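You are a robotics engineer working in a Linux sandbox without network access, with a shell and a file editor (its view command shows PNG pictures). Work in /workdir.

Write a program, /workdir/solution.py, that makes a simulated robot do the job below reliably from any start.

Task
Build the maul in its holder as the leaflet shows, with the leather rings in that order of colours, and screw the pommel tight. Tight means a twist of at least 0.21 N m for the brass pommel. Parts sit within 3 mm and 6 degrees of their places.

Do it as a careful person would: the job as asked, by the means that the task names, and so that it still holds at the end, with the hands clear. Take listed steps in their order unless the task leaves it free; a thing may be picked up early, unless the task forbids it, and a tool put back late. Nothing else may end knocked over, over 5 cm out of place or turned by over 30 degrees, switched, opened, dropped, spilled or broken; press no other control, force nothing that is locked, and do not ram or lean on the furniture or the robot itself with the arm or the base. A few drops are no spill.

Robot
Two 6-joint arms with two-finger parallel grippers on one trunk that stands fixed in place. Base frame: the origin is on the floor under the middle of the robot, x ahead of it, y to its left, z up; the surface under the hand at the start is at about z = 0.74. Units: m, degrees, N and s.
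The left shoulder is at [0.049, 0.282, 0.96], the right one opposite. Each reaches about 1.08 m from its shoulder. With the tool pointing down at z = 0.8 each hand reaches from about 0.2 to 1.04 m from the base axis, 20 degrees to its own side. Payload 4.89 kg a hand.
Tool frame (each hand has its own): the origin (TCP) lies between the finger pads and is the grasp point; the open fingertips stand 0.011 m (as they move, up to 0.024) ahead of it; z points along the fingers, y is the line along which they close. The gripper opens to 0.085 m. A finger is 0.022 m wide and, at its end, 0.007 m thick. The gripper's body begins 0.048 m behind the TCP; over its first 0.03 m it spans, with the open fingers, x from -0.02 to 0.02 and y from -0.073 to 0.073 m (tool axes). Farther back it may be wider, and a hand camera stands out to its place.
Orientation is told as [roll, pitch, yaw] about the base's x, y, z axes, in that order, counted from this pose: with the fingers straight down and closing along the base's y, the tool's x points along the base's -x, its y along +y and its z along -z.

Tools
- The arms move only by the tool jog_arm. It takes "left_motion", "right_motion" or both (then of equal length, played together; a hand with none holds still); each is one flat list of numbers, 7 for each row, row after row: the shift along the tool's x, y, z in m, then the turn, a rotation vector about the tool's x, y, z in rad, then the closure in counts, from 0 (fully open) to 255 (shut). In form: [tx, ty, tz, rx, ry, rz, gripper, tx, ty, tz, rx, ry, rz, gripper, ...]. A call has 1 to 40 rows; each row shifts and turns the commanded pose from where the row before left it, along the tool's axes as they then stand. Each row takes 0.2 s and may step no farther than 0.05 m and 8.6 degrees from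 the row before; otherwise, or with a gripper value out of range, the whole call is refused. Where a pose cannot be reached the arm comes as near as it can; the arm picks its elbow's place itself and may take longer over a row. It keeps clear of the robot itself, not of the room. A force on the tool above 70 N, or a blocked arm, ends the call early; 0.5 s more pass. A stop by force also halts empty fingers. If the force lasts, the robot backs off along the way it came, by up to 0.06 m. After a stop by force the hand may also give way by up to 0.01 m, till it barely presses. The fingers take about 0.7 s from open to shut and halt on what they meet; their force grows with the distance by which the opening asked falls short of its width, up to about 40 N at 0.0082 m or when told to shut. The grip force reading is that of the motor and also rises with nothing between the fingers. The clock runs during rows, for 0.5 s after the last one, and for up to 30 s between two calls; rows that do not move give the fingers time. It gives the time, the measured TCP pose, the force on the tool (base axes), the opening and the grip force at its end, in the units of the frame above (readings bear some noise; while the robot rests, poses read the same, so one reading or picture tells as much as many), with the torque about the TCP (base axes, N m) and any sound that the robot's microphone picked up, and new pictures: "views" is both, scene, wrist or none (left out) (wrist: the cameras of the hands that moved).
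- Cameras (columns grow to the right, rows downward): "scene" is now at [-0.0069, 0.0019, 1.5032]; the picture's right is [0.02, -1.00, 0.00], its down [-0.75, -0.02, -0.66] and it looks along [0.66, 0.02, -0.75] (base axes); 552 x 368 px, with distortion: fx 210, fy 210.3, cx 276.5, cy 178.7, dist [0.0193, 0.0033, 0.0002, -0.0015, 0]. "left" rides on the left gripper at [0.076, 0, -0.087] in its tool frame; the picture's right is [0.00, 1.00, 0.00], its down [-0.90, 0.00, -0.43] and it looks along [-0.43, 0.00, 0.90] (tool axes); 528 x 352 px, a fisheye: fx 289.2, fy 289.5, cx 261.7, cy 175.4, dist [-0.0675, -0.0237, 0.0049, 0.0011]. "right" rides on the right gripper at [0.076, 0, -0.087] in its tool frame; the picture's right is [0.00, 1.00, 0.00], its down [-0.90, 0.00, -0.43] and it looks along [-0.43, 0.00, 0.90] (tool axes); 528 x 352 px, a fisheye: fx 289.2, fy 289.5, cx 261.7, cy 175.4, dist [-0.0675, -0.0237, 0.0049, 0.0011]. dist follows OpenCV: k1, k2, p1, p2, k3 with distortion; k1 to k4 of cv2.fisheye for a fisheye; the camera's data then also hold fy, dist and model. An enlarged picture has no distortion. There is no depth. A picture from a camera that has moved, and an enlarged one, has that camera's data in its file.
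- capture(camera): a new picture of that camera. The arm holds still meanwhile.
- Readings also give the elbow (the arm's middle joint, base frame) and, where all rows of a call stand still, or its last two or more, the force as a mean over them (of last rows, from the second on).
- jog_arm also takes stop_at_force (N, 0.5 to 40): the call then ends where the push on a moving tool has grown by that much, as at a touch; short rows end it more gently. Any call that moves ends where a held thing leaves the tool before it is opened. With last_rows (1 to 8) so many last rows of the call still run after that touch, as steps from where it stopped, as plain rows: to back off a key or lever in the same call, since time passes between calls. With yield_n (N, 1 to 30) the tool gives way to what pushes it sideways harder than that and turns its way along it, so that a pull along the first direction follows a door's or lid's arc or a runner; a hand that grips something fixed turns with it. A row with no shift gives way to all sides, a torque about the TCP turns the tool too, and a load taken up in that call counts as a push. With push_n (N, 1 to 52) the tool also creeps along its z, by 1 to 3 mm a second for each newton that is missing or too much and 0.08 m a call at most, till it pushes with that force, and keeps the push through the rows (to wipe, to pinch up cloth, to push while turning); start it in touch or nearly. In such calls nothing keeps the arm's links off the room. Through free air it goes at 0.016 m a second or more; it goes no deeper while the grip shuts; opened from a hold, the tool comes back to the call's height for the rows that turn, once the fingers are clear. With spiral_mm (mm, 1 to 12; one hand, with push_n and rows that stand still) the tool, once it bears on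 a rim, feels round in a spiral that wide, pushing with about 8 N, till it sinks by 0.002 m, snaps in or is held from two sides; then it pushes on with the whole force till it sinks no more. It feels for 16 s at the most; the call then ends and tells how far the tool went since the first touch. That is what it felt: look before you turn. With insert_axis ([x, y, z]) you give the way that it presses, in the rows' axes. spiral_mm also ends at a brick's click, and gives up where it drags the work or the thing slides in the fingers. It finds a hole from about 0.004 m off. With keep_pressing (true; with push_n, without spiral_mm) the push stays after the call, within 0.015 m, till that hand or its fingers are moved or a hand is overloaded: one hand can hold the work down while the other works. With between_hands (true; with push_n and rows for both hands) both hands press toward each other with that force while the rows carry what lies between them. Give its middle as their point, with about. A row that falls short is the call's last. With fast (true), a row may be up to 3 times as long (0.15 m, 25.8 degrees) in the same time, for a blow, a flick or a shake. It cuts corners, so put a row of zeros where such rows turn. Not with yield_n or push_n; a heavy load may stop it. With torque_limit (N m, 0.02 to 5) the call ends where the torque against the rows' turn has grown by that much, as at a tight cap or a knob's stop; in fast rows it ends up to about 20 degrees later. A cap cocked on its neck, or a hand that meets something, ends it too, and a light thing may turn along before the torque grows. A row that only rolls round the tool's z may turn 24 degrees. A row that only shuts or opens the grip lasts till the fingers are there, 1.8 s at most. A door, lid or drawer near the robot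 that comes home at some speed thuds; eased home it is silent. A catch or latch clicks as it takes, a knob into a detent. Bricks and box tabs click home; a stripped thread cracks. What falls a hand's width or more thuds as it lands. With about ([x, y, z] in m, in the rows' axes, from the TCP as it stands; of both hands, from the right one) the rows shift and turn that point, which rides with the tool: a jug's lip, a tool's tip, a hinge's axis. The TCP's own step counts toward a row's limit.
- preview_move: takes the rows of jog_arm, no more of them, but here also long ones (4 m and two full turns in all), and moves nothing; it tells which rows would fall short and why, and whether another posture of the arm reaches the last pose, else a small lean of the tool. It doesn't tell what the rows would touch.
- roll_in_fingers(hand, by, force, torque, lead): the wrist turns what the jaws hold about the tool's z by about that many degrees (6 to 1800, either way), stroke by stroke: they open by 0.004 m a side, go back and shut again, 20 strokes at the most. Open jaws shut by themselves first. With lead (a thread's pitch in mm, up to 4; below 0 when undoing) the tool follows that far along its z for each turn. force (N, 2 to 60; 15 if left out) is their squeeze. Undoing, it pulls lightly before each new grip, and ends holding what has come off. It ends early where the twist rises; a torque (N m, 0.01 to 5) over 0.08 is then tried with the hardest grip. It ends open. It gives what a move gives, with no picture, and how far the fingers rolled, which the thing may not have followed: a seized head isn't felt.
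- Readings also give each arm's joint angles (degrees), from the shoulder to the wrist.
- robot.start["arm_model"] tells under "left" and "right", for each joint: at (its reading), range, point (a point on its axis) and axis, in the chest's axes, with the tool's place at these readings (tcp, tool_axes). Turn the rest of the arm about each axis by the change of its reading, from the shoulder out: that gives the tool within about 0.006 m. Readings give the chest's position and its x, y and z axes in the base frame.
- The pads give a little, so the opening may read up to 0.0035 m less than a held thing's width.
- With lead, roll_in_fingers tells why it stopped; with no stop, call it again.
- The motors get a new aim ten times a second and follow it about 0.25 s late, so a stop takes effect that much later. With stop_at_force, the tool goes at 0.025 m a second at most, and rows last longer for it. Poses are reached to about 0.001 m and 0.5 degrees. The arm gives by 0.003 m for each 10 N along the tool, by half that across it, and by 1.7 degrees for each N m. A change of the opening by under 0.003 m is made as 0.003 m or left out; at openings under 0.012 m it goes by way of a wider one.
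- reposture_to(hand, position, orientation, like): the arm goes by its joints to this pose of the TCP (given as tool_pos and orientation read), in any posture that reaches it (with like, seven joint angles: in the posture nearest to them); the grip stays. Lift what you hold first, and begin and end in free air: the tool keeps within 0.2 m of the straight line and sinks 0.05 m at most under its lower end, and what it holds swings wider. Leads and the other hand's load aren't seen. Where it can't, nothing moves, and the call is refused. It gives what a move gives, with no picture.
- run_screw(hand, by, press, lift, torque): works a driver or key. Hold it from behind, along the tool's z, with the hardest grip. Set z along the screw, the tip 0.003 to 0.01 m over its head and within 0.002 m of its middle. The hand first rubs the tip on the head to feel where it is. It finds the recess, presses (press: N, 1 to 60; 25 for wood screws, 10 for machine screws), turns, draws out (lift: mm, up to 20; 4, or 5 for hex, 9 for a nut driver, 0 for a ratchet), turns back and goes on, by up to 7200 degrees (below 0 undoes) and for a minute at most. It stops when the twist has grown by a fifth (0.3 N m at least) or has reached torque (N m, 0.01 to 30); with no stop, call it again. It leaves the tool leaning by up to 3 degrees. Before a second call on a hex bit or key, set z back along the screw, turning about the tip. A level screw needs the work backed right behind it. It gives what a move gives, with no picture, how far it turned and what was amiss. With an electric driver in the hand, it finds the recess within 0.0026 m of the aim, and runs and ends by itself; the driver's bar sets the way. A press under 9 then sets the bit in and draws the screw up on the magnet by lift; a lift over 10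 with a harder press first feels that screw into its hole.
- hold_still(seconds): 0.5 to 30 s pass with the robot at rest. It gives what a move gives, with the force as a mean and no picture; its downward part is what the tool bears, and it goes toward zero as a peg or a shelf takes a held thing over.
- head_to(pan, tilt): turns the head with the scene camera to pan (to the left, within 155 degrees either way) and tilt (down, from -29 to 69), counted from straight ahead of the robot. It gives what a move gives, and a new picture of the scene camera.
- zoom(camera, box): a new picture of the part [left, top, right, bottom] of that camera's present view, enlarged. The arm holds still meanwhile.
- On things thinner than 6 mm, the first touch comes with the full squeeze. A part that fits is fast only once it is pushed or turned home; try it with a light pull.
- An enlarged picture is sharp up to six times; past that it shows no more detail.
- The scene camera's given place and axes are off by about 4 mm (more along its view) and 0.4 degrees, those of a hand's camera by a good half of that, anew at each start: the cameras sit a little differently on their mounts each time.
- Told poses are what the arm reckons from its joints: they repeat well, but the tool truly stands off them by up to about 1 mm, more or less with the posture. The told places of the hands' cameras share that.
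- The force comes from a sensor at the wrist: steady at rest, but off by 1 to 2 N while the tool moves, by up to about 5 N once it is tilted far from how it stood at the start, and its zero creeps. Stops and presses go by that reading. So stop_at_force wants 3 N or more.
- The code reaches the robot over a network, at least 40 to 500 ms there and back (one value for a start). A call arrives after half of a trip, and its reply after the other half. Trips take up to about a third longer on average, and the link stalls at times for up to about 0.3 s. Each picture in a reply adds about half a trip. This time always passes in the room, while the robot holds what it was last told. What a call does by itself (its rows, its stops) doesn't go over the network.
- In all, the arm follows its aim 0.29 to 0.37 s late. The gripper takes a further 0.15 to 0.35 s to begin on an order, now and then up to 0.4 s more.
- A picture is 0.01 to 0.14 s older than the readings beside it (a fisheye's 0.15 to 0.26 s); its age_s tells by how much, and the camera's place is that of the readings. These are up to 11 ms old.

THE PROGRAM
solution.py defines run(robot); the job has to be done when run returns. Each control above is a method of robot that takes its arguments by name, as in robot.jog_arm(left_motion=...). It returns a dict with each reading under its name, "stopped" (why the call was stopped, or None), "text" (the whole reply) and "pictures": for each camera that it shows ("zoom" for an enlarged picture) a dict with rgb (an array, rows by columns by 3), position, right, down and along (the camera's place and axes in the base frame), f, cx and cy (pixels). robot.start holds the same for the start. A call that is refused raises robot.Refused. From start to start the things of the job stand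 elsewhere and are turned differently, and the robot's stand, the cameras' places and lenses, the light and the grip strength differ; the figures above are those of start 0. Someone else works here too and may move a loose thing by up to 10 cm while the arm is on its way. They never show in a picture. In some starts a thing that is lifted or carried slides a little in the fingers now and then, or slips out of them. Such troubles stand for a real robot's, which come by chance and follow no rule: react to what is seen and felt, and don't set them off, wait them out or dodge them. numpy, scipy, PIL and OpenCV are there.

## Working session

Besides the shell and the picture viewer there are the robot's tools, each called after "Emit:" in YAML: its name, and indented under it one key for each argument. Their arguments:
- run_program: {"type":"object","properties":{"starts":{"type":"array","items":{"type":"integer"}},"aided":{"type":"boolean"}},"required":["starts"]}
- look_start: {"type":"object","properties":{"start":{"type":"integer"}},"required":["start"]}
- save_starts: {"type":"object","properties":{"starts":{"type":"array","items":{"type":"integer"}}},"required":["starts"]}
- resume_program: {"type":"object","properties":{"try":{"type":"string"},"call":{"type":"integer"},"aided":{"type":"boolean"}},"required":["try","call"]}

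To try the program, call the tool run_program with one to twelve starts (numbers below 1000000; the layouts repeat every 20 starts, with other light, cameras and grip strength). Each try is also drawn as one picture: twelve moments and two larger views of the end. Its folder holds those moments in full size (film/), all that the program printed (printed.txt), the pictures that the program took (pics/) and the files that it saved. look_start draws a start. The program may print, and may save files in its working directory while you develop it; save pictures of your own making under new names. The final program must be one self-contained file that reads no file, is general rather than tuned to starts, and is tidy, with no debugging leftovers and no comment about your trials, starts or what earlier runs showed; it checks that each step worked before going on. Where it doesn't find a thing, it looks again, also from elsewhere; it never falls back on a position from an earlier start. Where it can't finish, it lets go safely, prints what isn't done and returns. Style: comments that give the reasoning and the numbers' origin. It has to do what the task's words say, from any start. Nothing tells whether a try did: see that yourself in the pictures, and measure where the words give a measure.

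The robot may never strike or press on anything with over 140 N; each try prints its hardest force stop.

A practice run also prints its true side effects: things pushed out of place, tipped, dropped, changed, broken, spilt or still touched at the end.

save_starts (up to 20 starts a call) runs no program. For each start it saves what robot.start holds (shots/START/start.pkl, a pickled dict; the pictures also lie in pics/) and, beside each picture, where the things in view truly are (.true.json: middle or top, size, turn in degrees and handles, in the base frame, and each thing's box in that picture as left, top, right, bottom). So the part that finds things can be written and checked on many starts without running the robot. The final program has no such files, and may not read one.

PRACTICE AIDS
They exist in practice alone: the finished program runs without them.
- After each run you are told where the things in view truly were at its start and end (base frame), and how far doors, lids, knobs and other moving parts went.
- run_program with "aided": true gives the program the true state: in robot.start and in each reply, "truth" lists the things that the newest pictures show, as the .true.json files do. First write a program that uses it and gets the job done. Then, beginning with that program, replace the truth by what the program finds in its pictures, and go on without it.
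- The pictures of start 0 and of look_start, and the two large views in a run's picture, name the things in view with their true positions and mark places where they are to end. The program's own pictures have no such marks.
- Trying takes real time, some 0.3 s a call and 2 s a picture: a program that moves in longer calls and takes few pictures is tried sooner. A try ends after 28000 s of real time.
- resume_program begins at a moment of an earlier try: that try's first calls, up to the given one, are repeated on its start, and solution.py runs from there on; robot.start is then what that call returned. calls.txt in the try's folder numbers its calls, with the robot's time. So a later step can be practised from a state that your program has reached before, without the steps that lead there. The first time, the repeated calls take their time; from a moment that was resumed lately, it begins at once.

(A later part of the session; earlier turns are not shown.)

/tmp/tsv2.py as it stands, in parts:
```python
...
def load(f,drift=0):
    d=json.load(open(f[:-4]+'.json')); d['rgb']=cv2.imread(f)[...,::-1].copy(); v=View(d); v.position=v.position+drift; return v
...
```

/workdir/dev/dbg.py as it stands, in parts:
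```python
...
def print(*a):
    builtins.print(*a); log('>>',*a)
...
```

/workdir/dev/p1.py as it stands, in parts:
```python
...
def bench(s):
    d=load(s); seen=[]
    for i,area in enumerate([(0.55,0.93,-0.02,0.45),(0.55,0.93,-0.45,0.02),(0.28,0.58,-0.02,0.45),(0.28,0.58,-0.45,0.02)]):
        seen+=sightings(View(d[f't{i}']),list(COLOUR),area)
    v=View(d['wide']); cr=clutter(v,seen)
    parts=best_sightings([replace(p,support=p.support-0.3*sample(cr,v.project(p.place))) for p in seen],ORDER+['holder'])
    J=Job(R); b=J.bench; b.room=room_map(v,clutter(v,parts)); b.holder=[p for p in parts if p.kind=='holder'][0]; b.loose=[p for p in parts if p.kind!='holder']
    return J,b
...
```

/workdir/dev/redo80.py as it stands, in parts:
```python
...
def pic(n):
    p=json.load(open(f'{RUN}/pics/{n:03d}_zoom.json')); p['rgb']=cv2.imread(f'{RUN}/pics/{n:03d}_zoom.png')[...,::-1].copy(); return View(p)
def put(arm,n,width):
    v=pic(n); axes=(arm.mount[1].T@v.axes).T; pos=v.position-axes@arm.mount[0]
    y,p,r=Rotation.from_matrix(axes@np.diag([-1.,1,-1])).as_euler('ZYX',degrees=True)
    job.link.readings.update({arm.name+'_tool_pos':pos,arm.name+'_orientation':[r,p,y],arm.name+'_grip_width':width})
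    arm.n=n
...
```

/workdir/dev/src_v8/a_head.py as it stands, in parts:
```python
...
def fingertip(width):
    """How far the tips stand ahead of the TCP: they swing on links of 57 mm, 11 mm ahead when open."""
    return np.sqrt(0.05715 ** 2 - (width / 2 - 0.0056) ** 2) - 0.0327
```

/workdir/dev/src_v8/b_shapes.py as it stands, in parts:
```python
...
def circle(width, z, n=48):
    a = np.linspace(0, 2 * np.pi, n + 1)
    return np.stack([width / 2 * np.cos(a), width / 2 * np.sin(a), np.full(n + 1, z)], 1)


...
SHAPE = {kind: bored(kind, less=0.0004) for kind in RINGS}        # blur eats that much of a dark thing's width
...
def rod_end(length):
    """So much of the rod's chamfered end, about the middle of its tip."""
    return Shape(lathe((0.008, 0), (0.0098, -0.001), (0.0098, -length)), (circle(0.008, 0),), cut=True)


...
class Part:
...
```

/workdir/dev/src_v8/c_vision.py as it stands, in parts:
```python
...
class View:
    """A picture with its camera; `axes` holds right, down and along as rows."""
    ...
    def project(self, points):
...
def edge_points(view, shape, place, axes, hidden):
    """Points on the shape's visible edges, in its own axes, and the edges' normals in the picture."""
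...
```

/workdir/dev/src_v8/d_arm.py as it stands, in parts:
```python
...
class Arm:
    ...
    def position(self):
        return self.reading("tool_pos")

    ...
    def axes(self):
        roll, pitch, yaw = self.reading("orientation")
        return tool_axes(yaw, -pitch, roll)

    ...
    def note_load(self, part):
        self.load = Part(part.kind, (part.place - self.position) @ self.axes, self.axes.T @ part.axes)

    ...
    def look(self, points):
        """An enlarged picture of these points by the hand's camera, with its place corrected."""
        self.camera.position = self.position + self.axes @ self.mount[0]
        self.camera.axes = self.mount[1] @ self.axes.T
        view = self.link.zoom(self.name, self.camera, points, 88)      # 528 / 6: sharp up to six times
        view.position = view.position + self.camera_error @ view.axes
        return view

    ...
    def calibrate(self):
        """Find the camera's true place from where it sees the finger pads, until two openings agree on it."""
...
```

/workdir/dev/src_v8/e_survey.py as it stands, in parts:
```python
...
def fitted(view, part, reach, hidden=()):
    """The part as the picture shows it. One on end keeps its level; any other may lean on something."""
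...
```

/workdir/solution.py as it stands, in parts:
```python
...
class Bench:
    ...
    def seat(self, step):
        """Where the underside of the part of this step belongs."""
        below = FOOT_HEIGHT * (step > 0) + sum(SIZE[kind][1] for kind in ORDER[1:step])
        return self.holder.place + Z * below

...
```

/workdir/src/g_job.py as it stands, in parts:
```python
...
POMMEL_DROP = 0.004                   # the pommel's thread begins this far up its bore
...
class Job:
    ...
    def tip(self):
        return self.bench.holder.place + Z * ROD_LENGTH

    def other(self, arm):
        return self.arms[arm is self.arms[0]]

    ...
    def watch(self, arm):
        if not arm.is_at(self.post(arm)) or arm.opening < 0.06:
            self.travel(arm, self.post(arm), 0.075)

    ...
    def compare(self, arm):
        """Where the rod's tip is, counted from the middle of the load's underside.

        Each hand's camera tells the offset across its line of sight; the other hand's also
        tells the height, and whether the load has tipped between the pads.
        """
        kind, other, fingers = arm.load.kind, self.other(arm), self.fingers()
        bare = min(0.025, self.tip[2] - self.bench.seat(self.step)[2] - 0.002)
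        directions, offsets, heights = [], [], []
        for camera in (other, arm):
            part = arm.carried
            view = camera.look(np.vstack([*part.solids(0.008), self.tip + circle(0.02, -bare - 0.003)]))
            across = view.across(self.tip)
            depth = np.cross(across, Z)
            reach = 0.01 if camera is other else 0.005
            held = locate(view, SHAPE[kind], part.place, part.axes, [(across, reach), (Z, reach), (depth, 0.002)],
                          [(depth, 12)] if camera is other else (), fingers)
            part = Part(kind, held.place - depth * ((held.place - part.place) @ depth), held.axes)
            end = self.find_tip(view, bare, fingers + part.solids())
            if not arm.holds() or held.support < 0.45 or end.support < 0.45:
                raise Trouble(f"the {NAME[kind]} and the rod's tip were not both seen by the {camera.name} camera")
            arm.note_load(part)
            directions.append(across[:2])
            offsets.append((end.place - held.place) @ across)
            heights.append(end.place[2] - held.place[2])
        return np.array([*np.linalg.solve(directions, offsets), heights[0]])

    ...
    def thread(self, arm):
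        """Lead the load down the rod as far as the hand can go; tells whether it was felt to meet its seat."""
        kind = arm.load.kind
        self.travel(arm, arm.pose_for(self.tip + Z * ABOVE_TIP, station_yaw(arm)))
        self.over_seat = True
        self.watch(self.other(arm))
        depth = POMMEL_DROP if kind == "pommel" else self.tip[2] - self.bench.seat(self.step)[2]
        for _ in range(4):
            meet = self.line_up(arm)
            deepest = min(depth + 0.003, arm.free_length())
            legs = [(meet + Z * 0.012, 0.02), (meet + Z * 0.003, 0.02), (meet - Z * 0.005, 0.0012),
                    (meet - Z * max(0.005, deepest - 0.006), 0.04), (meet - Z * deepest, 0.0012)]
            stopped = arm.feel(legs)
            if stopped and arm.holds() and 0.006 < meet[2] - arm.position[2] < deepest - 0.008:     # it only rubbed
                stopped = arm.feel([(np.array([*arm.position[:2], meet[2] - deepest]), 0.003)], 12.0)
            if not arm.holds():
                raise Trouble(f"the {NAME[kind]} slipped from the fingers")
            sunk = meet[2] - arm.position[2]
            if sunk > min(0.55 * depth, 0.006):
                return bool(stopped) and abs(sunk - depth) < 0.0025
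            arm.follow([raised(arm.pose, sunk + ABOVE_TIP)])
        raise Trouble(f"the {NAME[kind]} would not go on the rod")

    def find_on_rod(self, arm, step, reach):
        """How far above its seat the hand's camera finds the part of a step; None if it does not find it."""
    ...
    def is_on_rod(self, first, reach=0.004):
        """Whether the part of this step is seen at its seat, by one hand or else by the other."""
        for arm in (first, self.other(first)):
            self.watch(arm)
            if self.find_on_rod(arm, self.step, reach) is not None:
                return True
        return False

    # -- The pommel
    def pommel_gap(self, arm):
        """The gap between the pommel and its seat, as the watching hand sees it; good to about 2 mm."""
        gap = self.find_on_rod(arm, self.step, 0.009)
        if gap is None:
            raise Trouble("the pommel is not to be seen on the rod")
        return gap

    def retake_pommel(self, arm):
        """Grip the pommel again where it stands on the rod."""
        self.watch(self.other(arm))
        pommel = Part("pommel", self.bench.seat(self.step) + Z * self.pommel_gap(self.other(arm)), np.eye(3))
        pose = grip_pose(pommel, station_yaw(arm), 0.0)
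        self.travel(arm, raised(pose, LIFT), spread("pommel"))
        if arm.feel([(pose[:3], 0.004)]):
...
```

View /workdir/pics/refit_080.png

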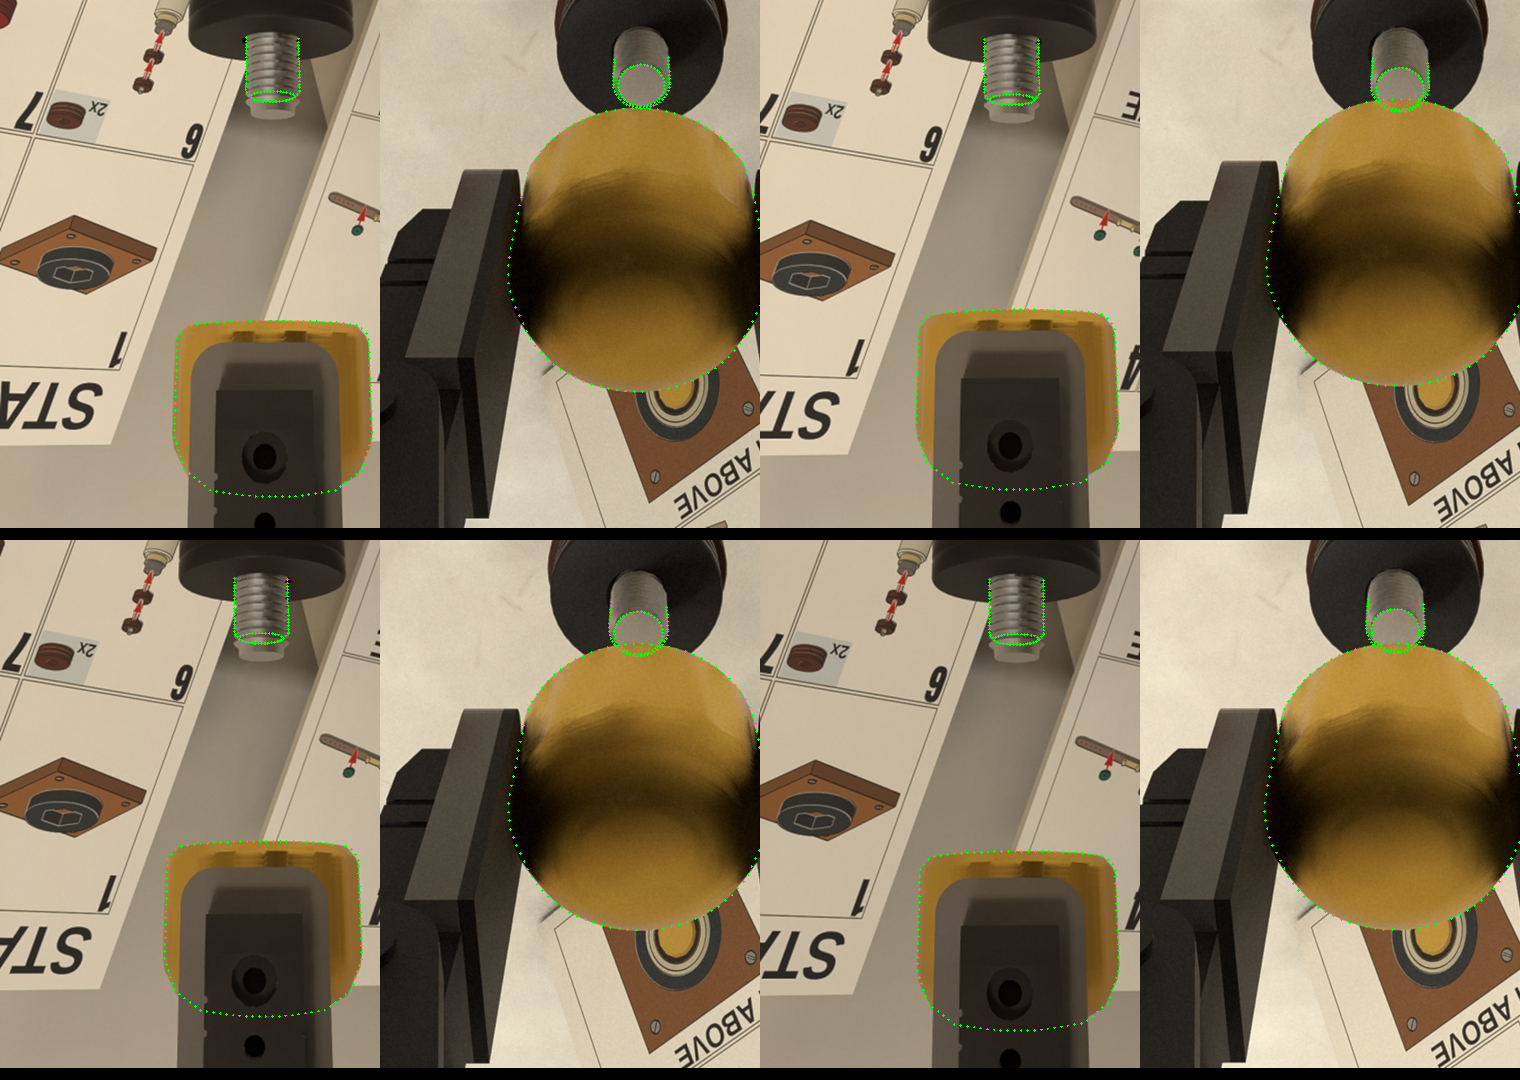

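Emit:
save_starts:
  starts: [70,71,72,73,74,75,76,77,78,79,81,82,83,84,85,86,87,88,89]

```text
shots/70: start.pkl, pics/000_scene.true.json, pics/000_right.true.json, pics/000_left.true.json
shots/71: start.pkl, pics/000_scene.true.json, pics/000_right.true.json, pics/000_left.true.json
shots/72: start.pkl, pics/000_scene.true.json, pics/000_right.true.json, pics/000_left.true.json
shots/73: start.pkl, pics/000_scene.true.json, pics/000_right.true.json, pics/000_left.true.json
shots/74: start.pkl, pics/000_scene.true.json, pics/000_right.true.json, pics/000_left.true.json
shots/75: start.pkl, pics/000_scene.true.json, pics/000_right.true.json, pics/000_left.true.json
shots/76: start.pkl, pics/000_scene.true.json, pics/000_right.true.json, pics/000_left.true.json
shots/77: start.pkl, pics/000_scene.true.json, pics/000_right.true.json, pics/000_left.true.json
shots/78: start.pkl, pics/000_scene.true.json, pics/000_right.true.json, pics/000_left.true.json
shots/79: start.pkl, pics/000_scene.true.json, pics/000_right.true.json, pics/000_left.true.json
shots/81: start.pkl, pics/000_scene.true.json, pics/000_right.true.json, pics/000_left.true.json
shots/82: start.pkl, pics/000_scene.true.json, pics/000_right.true.json, pics/000_left.true.json
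shots/83: start.pkl, pics/000_scene.true.json, pics/000_right.true.json, pics/000_left.true.json
shots/84: start.pkl, pics/000_scene.true.json, pics/000_right.true.json, pics/000_left.true.json
shots/85: start.pkl, pics/000_scene.true.json, pics/000_right.true.json, pics/000_left.true.json
shots/86: start.pkl, pics/000_scene.true.json, pics/000_right.true.json, pics/000_left.true.json
shots/87: start.pkl, pics/000_scene.true.json, pics/000_right.true.json, pics/000_left.true.json
shots/88: start.pkl, pics/000_scene.true.json, pics/000_right.true.json, pics/000_left.true.json
shots/89: start.pkl, pics/000_scene.true.json, pics/000_right.true.json, pics/000_left.true.json
```

```bash
cd /workdir; ls runs/064_start81/pics | head -30 | tr '\n' ' '; echo; ls runs/064_start81/pics | tail -24 | tr '\n' ' '; echo; cat runs/064_start81/pics/$(ls runs/064_start81/pics | grep zoom.json | tail -1); echo; ls shots/81 shots/81/pics; python3 -c "
import json;d=json.load(open('shots/81/pics/000_scene.true.json'));print(json.dumps(d)[:1500])"; nproc
```

```text
000_left.json 000_left.png 000_right.json 000_right.png 000_scene.json 000_scene.png 003_zoom.json 003_zoom.png 006_zoom.json 006_zoom.png 008_zoom.json 008_zoom.png 012_zoom.json 012_zoom.png 014_zoom.json 014_zoom.png 015_scene.json 015_scene.png 016_zoom.json 016_zoom.png 017_zoom.json 017_zoom.png 020_zoom.json 020_zoom.png 022_zoom.json 022_zoom.png 023_zoom.json 023_zoom.png 024_zoom.json 024_zoom.png 
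183_zoom.json 183_zoom.png 189_zoom.json 189_zoom.png 192_zoom.json 192_zoom.png 197_zoom.json 197_zoom.png 198_zoom.json 198_zoom.png 204_zoom.json 204_zoom.png 206_zoom.json 206_zoom.png 212_zoom.json 212_zoom.png 213_zoom.json 213_zoom.png 215_zoom.json 215_zoom.png 241_zoom.json 241_zoom.png 348_zoom.json 348_zoom.png 
{"position": [0.4838, -0.033, 1.0067], "right": [-0.7052, 0.709, -0.0021], "down": [0.3369, 0.3376, 0.879], "along": [0.624, 0.6191, -0.4768], "f": 1567.1, "cx": 249.9, "cy": -150.5, "age_s": 0.191}
shots/81:
pics
start.pkl

shots/81/pics:
000_left.json
000_left.png
000_left.true.json
000_right.json
000_right.png
000_right.true.json
000_scene.json
000_scene.png
000_scene.true.json
{"time_s": 0.0, "things": [{"name": "core rod", "centre": [0.414, 0.009, 0.84], "size": [0.042, 0.036, 0.199], "yaw": 80.0, "tilt": 0, "foot_top_z": [0.74, 0.939], "box": [283, 182, 293, 217]}, {"name": "maul head", "centre": [0.743, 0.034, 0.771], "size": [0.054, 0.054, 0.062], "yaw": -123.0, "tilt": 0, "foot_top_z": [0.74, 0.802], "box": [283, 140, 294, 157]}, {"name": "brass ferrule", "centre": [0.532, 0.152, 0.746], "size": [0.039, 0.039, 0.012], "yaw": 37.0, "tilt": 0, "foot_top_z": [0.74, 0.752], "box": [252, 180, 261, 189]}, {"name": "leather ring", "centre": [0.686, -0.124, 0.745], "size": [0.031, 0.031, 0.011], "yaw": -115.0, "tilt": 0, "foot_top_z": [0.74, 0.751], "box": [317, 161, 325, 167]}, {"name": "leather ring", "centre": [0.56, -0.093, 0.745], "size": [0.034, 0.034, 0.011], "yaw": 101.0, "tilt": 0, "foot_top_z": [0.74, 0.751], "box": [310, 181, 318, 189]}, {"name": "leather ring", "centre": [0.574, 0.275, 0.745], "size": [0.034, 0.034, 0.011], "yaw": -178.0, "tilt": 0, "foot_top_z": [0.74, 0.751], "box": [227, 171, 235, 179]}, {"name": "leather ring", "centre":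 [0.715, 0.359, 0.745], "size": [0.036, 0.036, 0.011], "yaw": -32.0, "tilt": 0, "foot_top_z": [0.74, 0.751], "box": [218, 147, 225, 155]}, {"name": "leather ring", "centre": [0.564, 0.01, 0.745], "size": [0.037, 0.037, 0.011], "yaw": 112.0, "tilt": 0, "foot_top_z": [0.74, 0.751], "box": [286, 178, 295, 186]}, {"name": "leather ring", "centre": [0.433, 0.197, 0.745], "size": [0.036, 0.036, 0.011], "yaw":
2
```

```bash
cd /workdir && cat > dev/ringref.py <<'EOF'
import sys,pickle,glob,json,os
exec(''.join(open(f).read() for f in sorted(glob.glob('/workdir/dev/src_v8/[a-z]_*.py'))))
np.set_printoptions(precision=1,suppress=True,linewidth=200)
def overlay(view,shape,fit,im,hidden=()):
    pts,_=edge_points(view,shape,fit.place,fit.axes,hidden)
    for u in view.project(fit.place+pts@fit.axes.T)[::2]: cv2.circle(im,tuple(int(round(x*8)) for x in u),9,(0,255,0),-1,shift=3)
_loc=locate; last={}
def locate(view,shape,*a,**k):
    f=_loc(view,shape,*a,**k); last[id(shape)]=(view,f,k.get('hidden',())); return f
ims=[]
for s in map(int,sys.argv[2:]):
    RUN=glob.glob(f'/workdir/runs/06[34]_start{s}')[0]
    class R: start=pickle.load(open(f'/workdir/shots/{s}/start.pkl','rb'))
    job=Job(R); L,Rr=job.arms
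    ns=sorted(int(os.path.basename(f).split('_')[0]) for f in glob.glob(RUN+'/pics/*_zoom.json'))
    meta={n:json.load(open(f'{RUN}/pics/{n:03d}_zoom.json')) for n in ns}
    def pic(n):
        p=dict(meta[n]); p['rgb']=cv2.imread(f'{RUN}/pics/{n:03d}_zoom.png')[...,::-1].copy(); return View(p)
    def put(arm,n,width):
        v=pic(n); axes=(arm.mount[1].T@v.axes).T; pos=v.position-axes@arm.mount[0]
        y,p,r=Rotation.from_matrix(axes@np.diag([-1.,1,-1])).as_euler('ZYX',degrees=True)
        job.link.readings.update({arm.name+'_tool_pos':pos,arm.name+'_orientation':[r,p,y],arm.name+'_grip_width':width})
        arm.n=n
    job.link.zoom=lambda name,*a: pic((L if name=='left' else Rr).n)
    first_scene=min(n for n in ns if meta[n]['position'][2]>1.4)
    for arm in (L,Rr):
        it=iter([n for n in ns if n<first_scene and meta[n]['position'][1]*arm.side>0])
        arm.jog=lambda rows,w,arm=arm,it=it: put(arm,next(it),w)
        try: arm.calibrate()
        except StopIteration: pass
    n=min(n for n in ns if n>first_scene and meta[n]['position'][2]<1.4)
    th=[t for t in json.load(open(f'/workdir/shots/{s}/pics/000_scene.true.json'))['things'] if 'holder' in t['name']][0]
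    put(L,n,0.075)
    job.bench.holder=fitted(L.look([0]),Part('holder',np.array([*th['centre'][:2],0.752]),np.eye(3)),0.028)
    job.bench.built=[None]*12
    n=max(n for n in ns if n+1 in ns and meta[n]['position'][2]<1.4)
    a,o=(L,Rr) if meta[n]['position'][1]<job.tip[1] else (Rr,L)
    put(o,n,0.075); put(a,n+1,0.0308)
    a.note_load(Part('pommel',a.position-Z*(fingertip(0.032)+0.004),np.eye(3)))
    tips=[]; _ft=job.find_tip
    job.find_tip=lambda *x:(tips.append(_ft(*x)),tips[-1])[1]
    job.compare(a)
    ring=job.find_on_rod(o,11,0.004); v,f,h=last[id(SHAPE['black'])]
    im=v.rgb[...,::-1].copy(); overlay(v,SHAPE['black'],f,im,h); overlay(v,rod_end(0.011),tips[0],im); cv2.putText(im,str(s),(5,190),0,0.8,(0,0,255),2); ims.append(im)
    gaps=[]
    for m in [m for m in ns if n+1<m<ns[-1] and meta[m]['position'][2]<1.05][:3]:
        put(o,m,0.075); job.link.readings[a.name+'_tool_pos']=job.tip+Z*(0.02 if not gaps else 0.011)
        g=job.find_on_rod(o,12,0.009); gaps.append(np.nan if g is None else g)
    r=np.nan if ring is None else ring
    print(s,'watcher',o.name[0],'cal',o.camera_error*1000,'tip err %.1f ring err %.1f (%.2f)'%((tips[0].place[2]-job.tip[2])*1000,r*1000,f.support),'gaps',np.array(gaps)*1000,'rel',(np.array(gaps)-r)*1000,flush=True)
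t=[cv2.copyMakeBorder(i,0,0,0,max(0,380-i.shape[1]),0)[:200,:380] for i in ims]
cv2.imwrite(sys.argv[1],np.vstack([np.hstack(t[k:k+5]) for k in range(0,len(t),5)]))
EOF
(python3 dev/ringref.py pics/ringref_a.png $(seq 70 79) > /tmp/a.txt 2>&1 &  python3 dev/ringref.py pics/ringref_b.png $(seq 80 89) > /tmp/b.txt 2>&1; wait); cat /tmp/a.txt /tmp/b.txt; python3 -c "
import cv2,numpy as np
cv2.imwrite('pics/ringref.png',np.vstack([cv2.imread('pics/ringref_%s.png'%k) for k in 'ab']))"; grep -n "def seat" -A6 src/f_plan.py
```

```text
Traceback (most recent call last):
  File "/workdir/dev/ringref.py", line 32, in <module>
    th=[t for t in json.load(open(f'/workdir/shots/{s}/pics/000_scene.true.json'))['things'] if 'holder' in t['name']][0]
       ~~~~~~~~~~~~~~~~~~~~~~~~~~~~~~~~~~~~~~~~~~~~~~~~~~~~~~~~~~~~~~~~~~~~~~~~~~~~~~~~~~~~~~~~~~~~~~~~~~~~~~~~~~~~~~~^^^
IndexError: list index out of range
Traceback (most recent call last):
  File "/workdir/dev/ringref.py", line 32, in <module>
    th=[t for t in json.load(open(f'/workdir/shots/{s}/pics/000_scene.true.json'))['things'] if 'holder' in t['name']][0]
       ~~~~~~~~~~~~~~~~~~~~~~~~~~~~~~~~~~~~~~~~~~~~~~~~~~~~~~~~~~~~~~~~~~~~~~~~~~~~~~~~~~~~~~~~~~~~~~~~~~~~~~~~~~~~~~~^^^
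IndexError: list index out of range
61:    def seat(self, step):
62-        """Where the underside of the part of this step belongs."""
63-        below = FOOT_HEIGHT * (step > 0) + sum(SIZE[kind][1] for kind in ORDER[1:step])
64-        return self.holder.place + Z * below
65-
66-    def clearance(self, spheres, but=None):
67-        """Distance of spheres from the known things, and from the room that unknown things may take up."""
[ WARN:0@0.013] global loadsave.cpp:275 findDecoder imread_('pics/ringref_a.png'): can't open/read file: check file path/integrity
[ WARN:0@0.013] global loadsave.cpp:275 findDecoder imread_('pics/ringref_b.png'): can't open/read file: check file path/integrity
Traceback (most recent call last):
  File "<string>", line 3, in <module>
    cv2.imwrite('pics/ringref.png',np.vstack([cv2.imread('pics/ringref_%s.png'%k) for k in 'ab']))
    ~~~~~~~~~~~^^^^^^^^^^^^^^^^^^^^^^^^^^^^^^^^^^^^^^^^^^^^^^^^^^^^^^^^^^^^^^^^^^^^^^^^^^^^^^^^^^^
cv2.error: OpenCV(4.12.0) :-1: error: (-5:Bad argument) in function 'imwrite'
> Overload resolution failed:
>  - img data type = object is not supported
>  - Expected Ptr<cv::UMat> for argument 'img'
```

```bash
cd /workdir && python3 - <<'EOF'
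s=open('dev/ringref.py').read()
s=s.replace("""    th=[t for t in json.load(open(f'/workdir/shots/{s}/pics/000_scene.true.json'))['things'] if 'holder' in t['name']][0]\n""","")
s=s.replace("np.array([*th['centre'][:2],0.752])","np.array([*L.position[:2],0.752])")
open('dev/ringref.py','w').write(s)
EOF
(python3 dev/ringref.py pics/ringref_a.png $(seq 70 79) > /tmp/a.txt 2>&1 &  python3 dev/ringref.py pics/ringref_b.png $(seq 80 89) > /tmp/b.txt 2>&1; wait); cat /tmp/a.txt /tmp/b.txt; python3 -c "
import cv2,numpy as np
cv2.imwrite('pics/ringref.png',np.vstack([cv2.imread('pics/ringref_%s.png'%k) for k in 'ab']))"
```

```text
70 watcher r cal [ 1.1  2.2 -2.8] tip err 0.5 ring err 0.9 (0.93) gaps [10.9  1.4] rel [10.   0.4]
71 watcher r cal [-1.5 -1.3 -3.2] tip err 0.9 ring err 1.0 (0.83) gaps [10.6  nan] rel [9.6 nan]
72 watcher r cal [-0.4  2.7 -1.1] tip err 0.2 ring err 0.6 (0.96) gaps [10.9  1.1] rel [10.4  0.6]
73 watcher l cal [-0.2  0.8  3.2] tip err -0.3 ring err 0.6 (0.95) gaps [10.7  1.5] rel [10.1  0.9]
Traceback (most recent call last):
  File "/workdir/dev/ringref.py", line 41, in <module>
    job.compare(a)
    ~~~~~~~~~~~^^^
  File "<string>", line 1368, in compare
Trouble: the pommel and the rod's tip were not both seen by the left camera
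80 watcher r cal [ 0.9 -0.5  7.3] tip err -1.4 ring err 2.0 (0.93) gaps [ nan -1.1  nan] rel [ nan -3.1  nan]
81 watcher r cal [-1.2  1.3  2.1] tip err 0.2 ring err 0.2 (0.95) gaps [9.5 0.6] rel [9.3 0.4]
82 watcher r cal [-0.7 -0.3  6.1] tip err -0.5 ring err -0.8 (0.82) gaps [ 9.3 12.3] rel [10.1 13.1]
83 watcher l cal [ 0.   1.  -0.2] tip err -0.1 ring err 0.8 (0.95) gaps [10.7 11.9] rel [ 9.9 11.1]
84 watcher l cal [-1.6  1.2 -1.6] tip err -0.7 ring err 0.3 (0.96) gaps [10.5  1.6] rel [10.3  1.3]
85 watcher l cal [ 0.2 -0.6 -3.9] tip err -0.1 ring err 0.4 (0.95) gaps [10.3  1.4] rel [9.9 1. ]
86 watcher r cal [-0.5  2.4  7.1] tip err 0.6 ring err 0.4 (0.95) gaps [10.8  1.5] rel [10.4  1.1]
87 watcher l cal [ 0.5  2.8 -0.8] tip err -0.3 ring err -0.4 (1.00) gaps [9.7 0.9] rel [10.1  1.3]
88 watcher l cal [2.1 0.4 1.1] tip err -1.4 ring err -0.8 (0.93) gaps [9.  0.2] rel [9.8 0.9]
89 watcher r cal [-2.7 -2.2 -1.7] tip err -0.8 ring err -0.8 (0.81) gaps [9.4 0.5] rel [10.2  1.3]
[ WARN:0@0.013] global loadsave.cpp:275 findDecoder imread_('pics/ringref_a.png'): can't open/read file: check file path/integrity
Traceback (most recent call last):
  File "<string>", line 3, in <module>
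    cv2.imwrite('pics/ringref.png',np.vstack([cv2.imread('pics/ringref_%s.png'%k) for k in 'ab']))
                                   ~~~~~~~~~^^^^^^^^^^^^^^^^^^^^^^^^^^^^^^^^^^^^^^^^^^^^^^^^^^^^^
ValueError: all the input arrays must have same number of dimensions, but the array at index 0 has 2 dimension(s) and the array at index 1 has 3 dimension(s)
```

```bash
cd /workdir && python3 - <<'EOF'
s=open('dev/ringref.py').read()
s=s.replace("    job.compare(a)\n","    try: job.compare(a)\n    except Trouble as e: print(s,e,n,job.bench.holder.support,job.tip)\n")
s=s.replace("""    n=min(n for n in ns if n>first_scene and meta[n]['position'][2]<1.4)
""","""    n=min(n for n in ns if n>first_scene and meta[n]['position'][2]<1.4)
    while meta[ns[ns.index(n)+1]]['position'][2]<1.4: n=ns[ns.index(n)+1]
""")
open('dev/ringref.py','w').write(s)
EOF
(python3 dev/ringref.py pics/ringref_a.png 74 75 76 70 71 > /tmp/a.txt 2>&1 &  python3 dev/ringref.py pics/ringref_c.png 77 78 79 72 73 > /tmp/b.txt 2>&1; wait); cat /tmp/a.txt /tmp/b.txt; python3 -c "
import cv2,numpy as np
cv2.imwrite('pics/ringref.png',np.vstack([cv2.imread('pics/ringref_%s.png'%k) for k in 'acb']))"
```

```text
74 the pommel and the rod's tip were not both seen by the left camera 239 0.96 [0.6 0.1 1. ]
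74 watcher l cal [ 2.4  0.9 -1.7] tip err 0.0 ring err 0.7 (0.66) gaps [1.1 0.9] rel [0.4 0.1]
75 watcher r cal [-0.3  0.7  1.6] tip err -0.8 ring err -0.5 (0.95) gaps [9.3 0.2] rel [9.8 0.7]
76 watcher r cal [ 0.3 -2.  -1.8] tip err 0.4 ring err 0.1 (0.89) gaps [10.4 -0.1] rel [10.3 -0.3]
70 watcher r cal [ 1.1  2.2 -2.8] tip err 0.5 ring err 0.9 (0.93) gaps [10.9  1.4] rel [10.   0.4]
71 watcher r cal [-1.5 -1.3 -3.2] tip err 0.9 ring err 1.0 (0.83) gaps [10.6  nan] rel [9.6 nan]
77 watcher r cal [-0.1  3.4  7.6] tip err -0.9 ring err -1.1 (0.98) gaps [ 8.5 -7.2] rel [ 9.5 -6.1]
78 watcher r cal [-0.5  2.1  4.6] tip err 0.4 ring err 0.6 (0.98) gaps [10.7  0.5] rel [10.1 -0.2]
79 watcher l cal [ 0.4  0.4 -0.9] tip err -0.9 ring err -0.4 (0.96) gaps [9.8 0.8] rel [10.2  1.2]
72 watcher r cal [-0.4  2.7 -1.1] tip err 0.2 ring err 0.6 (0.96) gaps [10.9  1.1] rel [10.4  0.6]
73 watcher l cal [-0.2  0.8  3.2] tip err -0.3 ring err 0.6 (0.95) gaps [10.7  1.5] rel [10.1  0.9]
```

View /workdir/pics/ringref.png

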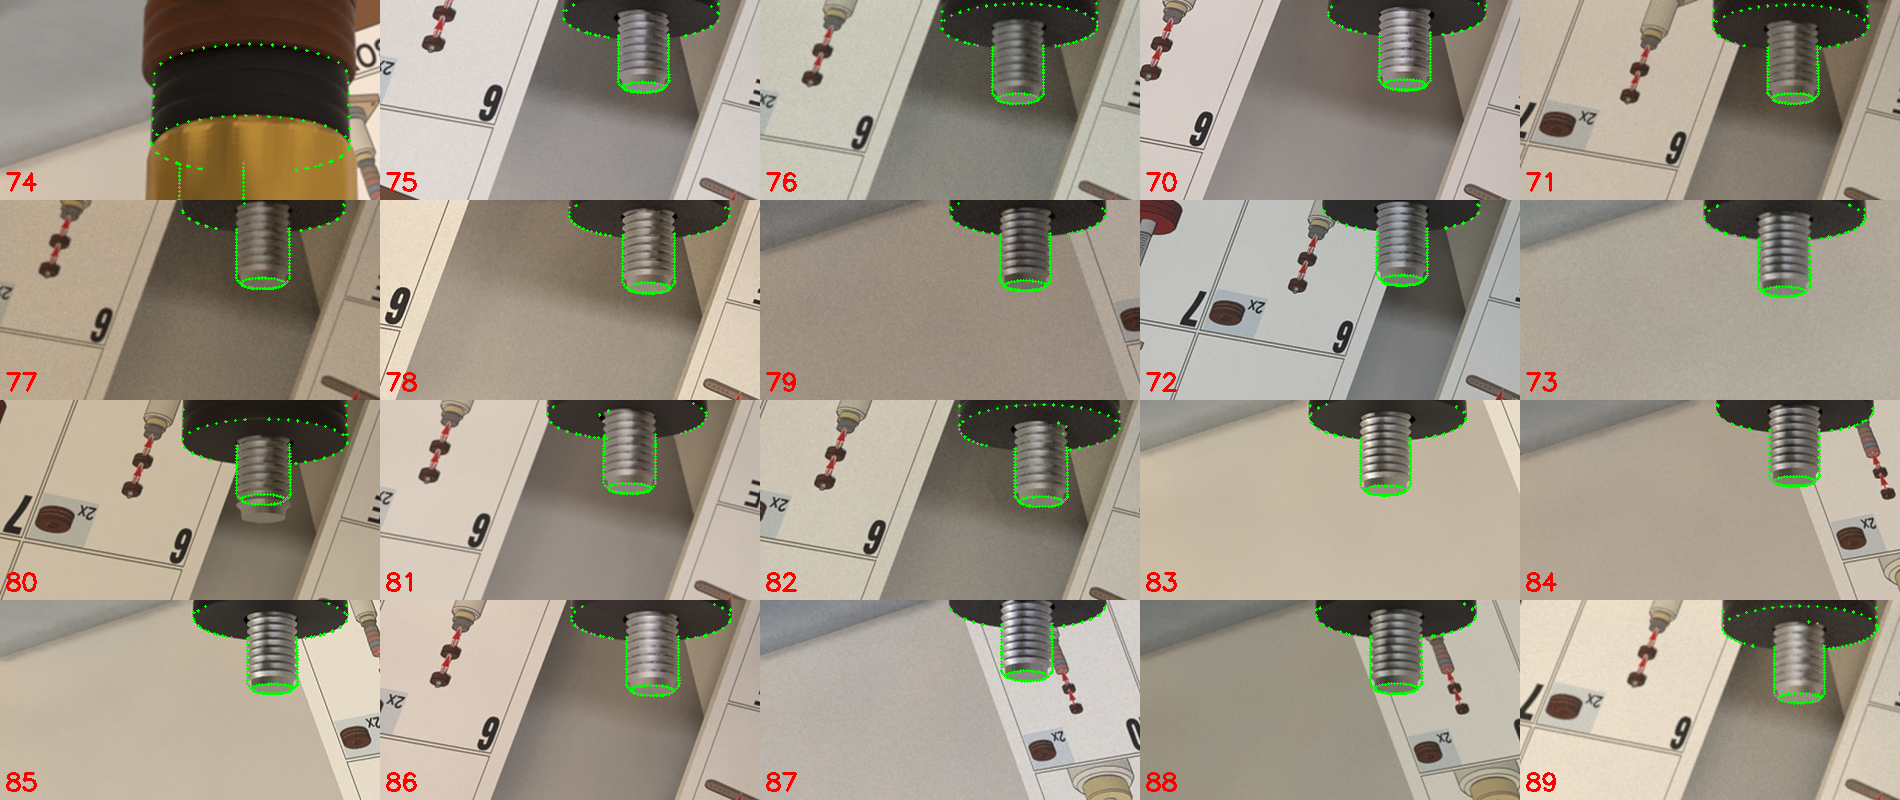

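```bash
cd /workdir && python3 - <<'EOF'
p='src/g_job.py'; s=open(p).read()
def rep(a,b):
    global s
    assert s.count(a)==1,a
    s=s.replace(a,b)
rep("""            heights.append(end.place[2] - held.place[2])
""","""            # A crest of the thread may pass for the tip. That matters only for the pommel's short drop: see level.
            heights.append((self.tip if kind == "pommel" else end.place)[2] - held.place[2])
""")
rep("""        self.watch(self.other(arm))
        depth = POMMEL_DROP if kind == "pommel" else self.tip[2] - self.bench.seat(self.step)[2]
""","""        self.watch(self.other(arm))
        if kind == "pommel":
            self.level(self.other(arm))
        depth = POMMEL_DROP if kind == "pommel" else self.tip[2] - self.bench.seat(self.step)[2]
""")
rep("""            if sunk > min(0.55 * depth, 0.006):
""","""            if sunk > min(0.45 * depth, 0.006):        # on the tip's chamfer it sinks by 1 mm at the most
""")
rep("""    # -- The pommel
""","""    # -- The pommel
    def level(self, arm):
        \"\"\"Correct the watching camera's height, which may be 2 mm off, by the top ring's clear outline.\"\"\"
        too_high = self.find_on_rod(arm, self.step - 1, 0.004) or 0.0
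        arm.camera_error = arm.camera_error - arm.camera.axes @ Z * too_high

""")
open(p,'w').write(s)
EOF
./mk.sh; awk 'length>120' solution.py; diff solution.py dev/final_063.py
cat > /tmp/t80.py <<'EOF'
__name__='x'
exec(open('/workdir/dev/redo80.py').read())
for n in (238,242,277,318,358,398):
    a,o=(L,Rr)
    put(o,n,0.075); put(a,n+1,0.0308)
    a.note_load(Part('pommel',a.position-Z*(fingertip(0.032)+0.004),np.eye(3)))
    job.level(o); print(n,'cal',o.camera_error*1000,'ring now',job.find_on_rod(o,11,0.004)*1000)
    off=job.compare(a); print('   offset',off*1000,'meet z',(a.position+off)[2]*1000)
EOF
python3 /tmp/t80.py
```

```text
1372,1373c1372
<             # A crest of the thread may pass for the tip. That matters only for the pommel's short drop: see level.
<             heights.append((self.tip if kind == "pommel" else end.place)[2] - held.place[2])
---
>             heights.append(end.place[2] - held.place[2])
1392,1393d1390
<         if kind == "pommel":
<             self.level(self.other(arm))
1406c1403
<             if sunk > min(0.45 * depth, 0.006):        # on the tip's chamfer it sinks by 1 mm at the most
---
>             if sunk > min(0.55 * depth, 0.006):
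1437,1441d1433
<     def level(self, arm):
<         """Correct the watching camera's height, which may be 2 mm off, by the top ring's clear outline."""
<         too_high = self.find_on_rod(arm, self.step - 1, 0.004) or 0.0
<         arm.camera_error = arm.camera_error - arm.camera.axes @ Z * too_high
< 
Traceback (most recent call last):
  File "/tmp/t80.py", line 2, in <module>
    exec(open('/workdir/dev/redo80.py').read())
    ~~~~^^^^^^^^^^^^^^^^^^^^^^^^^^^^^^^^^^^^^^^
  File "<string>", line 2, in <module>
  File "<string>", line 107, in <module>
    return wrap(cls)
    return _process_class(cls, init, repr, eq, order, unsafe_hash,
                          frozen, match_args, kw_only, slots,
                          weakref_slot)
    and _is_type(type, cls, dataclasses, dataclasses.KW_ONLY,
        ~~~~~~~~^^^^^^^^^^^^^^^^^^^^^^^^^^^^^^^^^^^^^^^^^^^^^
                 _is_kw_only))):
                 ^^^^^^^^^^^^
    ns = sys.modules.get(cls.__module__).__dict__
         ^^^^^^^^^^^^^^^^^^^^^^^^^^^^^^^^^^^^^^^^
AttributeError: 'NoneType' object has no attribute '__dict__'. Did you mean: '__dir__'?
```

```bash
cd /workdir && sed -i "1d" /tmp/t80.py && sed -i "1s/.*/exec(open('\/workdir\/dev\/redo80.py').read().split('if __name__')[0])/" /tmp/t80.py && python3 /tmp/t80.py
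```

```text
left [ 0.81 -0.33  1.75]
right [ 0.91 -0.47  7.29]
holder [649.08  28.81 752.  ] 0.96
238 cal [ 0.9  -2.11  8.18] ring now 0.006913972991018369
   held [648.01  29.55 986.09] 0.93 tip [649.9   31.67 950.6 ] 0.86
   held [649.03  29.51 987.64] 0.99 tip [649.52  29.71 951.09] 0.91
   offset [  0.23   0.47 -35.09] meet z 978.7620702619224
242 cal [ 0.9  -2.21  8.24] ring now 0.0005178847031217515
   held [646.32  28.2  983.55] 0.93 tip [649.06  30.17 950.95] 0.87
   held [648.75  30.4  984.96] 0.99 tip [649.75  29.7  951.18] 0.99
   offset [  0.54  -0.22 -32.55] meet z 978.5272652558679
277 cal [ 0.9  -2.35  8.31] ring now 0.0007225857576731443
   held [647.33  28.9  986.3 ] 0.96 tip [650.37  31.52 950.6 ] 0.87
   held [648.96  30.07 987.86] 0.99 tip [650.09  29.74 950.59] 0.9
   offset [  0.63   0.19 -35.3 ] meet z 978.3481863036651
318 cal [ 0.9  -2.14  8.2 ] ring now -0.0014413313653705018
   held [645.22  28.77 987.12] 0.95 tip [650.43  31.5  950.59] 0.83
   held [646.69  29.38 988.8 ] 0.98 tip [649.85  29.47 951.41] 0.94
   offset [  2.85   0.39 -36.12] meet z 978.6390034889899
358 cal [ 0.9  -2.22  8.24] ring now -0.0003471805283261631
   held [647.28  28.31 986.88] 0.95 tip [648.86  30.48 950.86] 0.88
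   held [648.86  28.93 988.3 ] 1.0 tip [649.69  29.81 951.11] 0.83
   offset [  0.56   1.15 -35.88] meet z 978.2183276801437
398 cal [ 0.9  -2.15  8.2 ] ring now -0.0027341572041983397
   held [646.38  29.26 986.42] 0.92 tip [649.95  31.33 950.7 ] 0.87
   held [647.67  29.88 988.2 ] 0.99 tip [649.97  29.9  951.16] 0.93
   offset [  1.91   0.4  -35.42] meet z 979.4025406188081
```

```bash
cd /workdir && cp solution.py dev/final_065.py && rm -rf dev/src_v9 && cp -r src dev/src_v9
```

```text
(no output)
```

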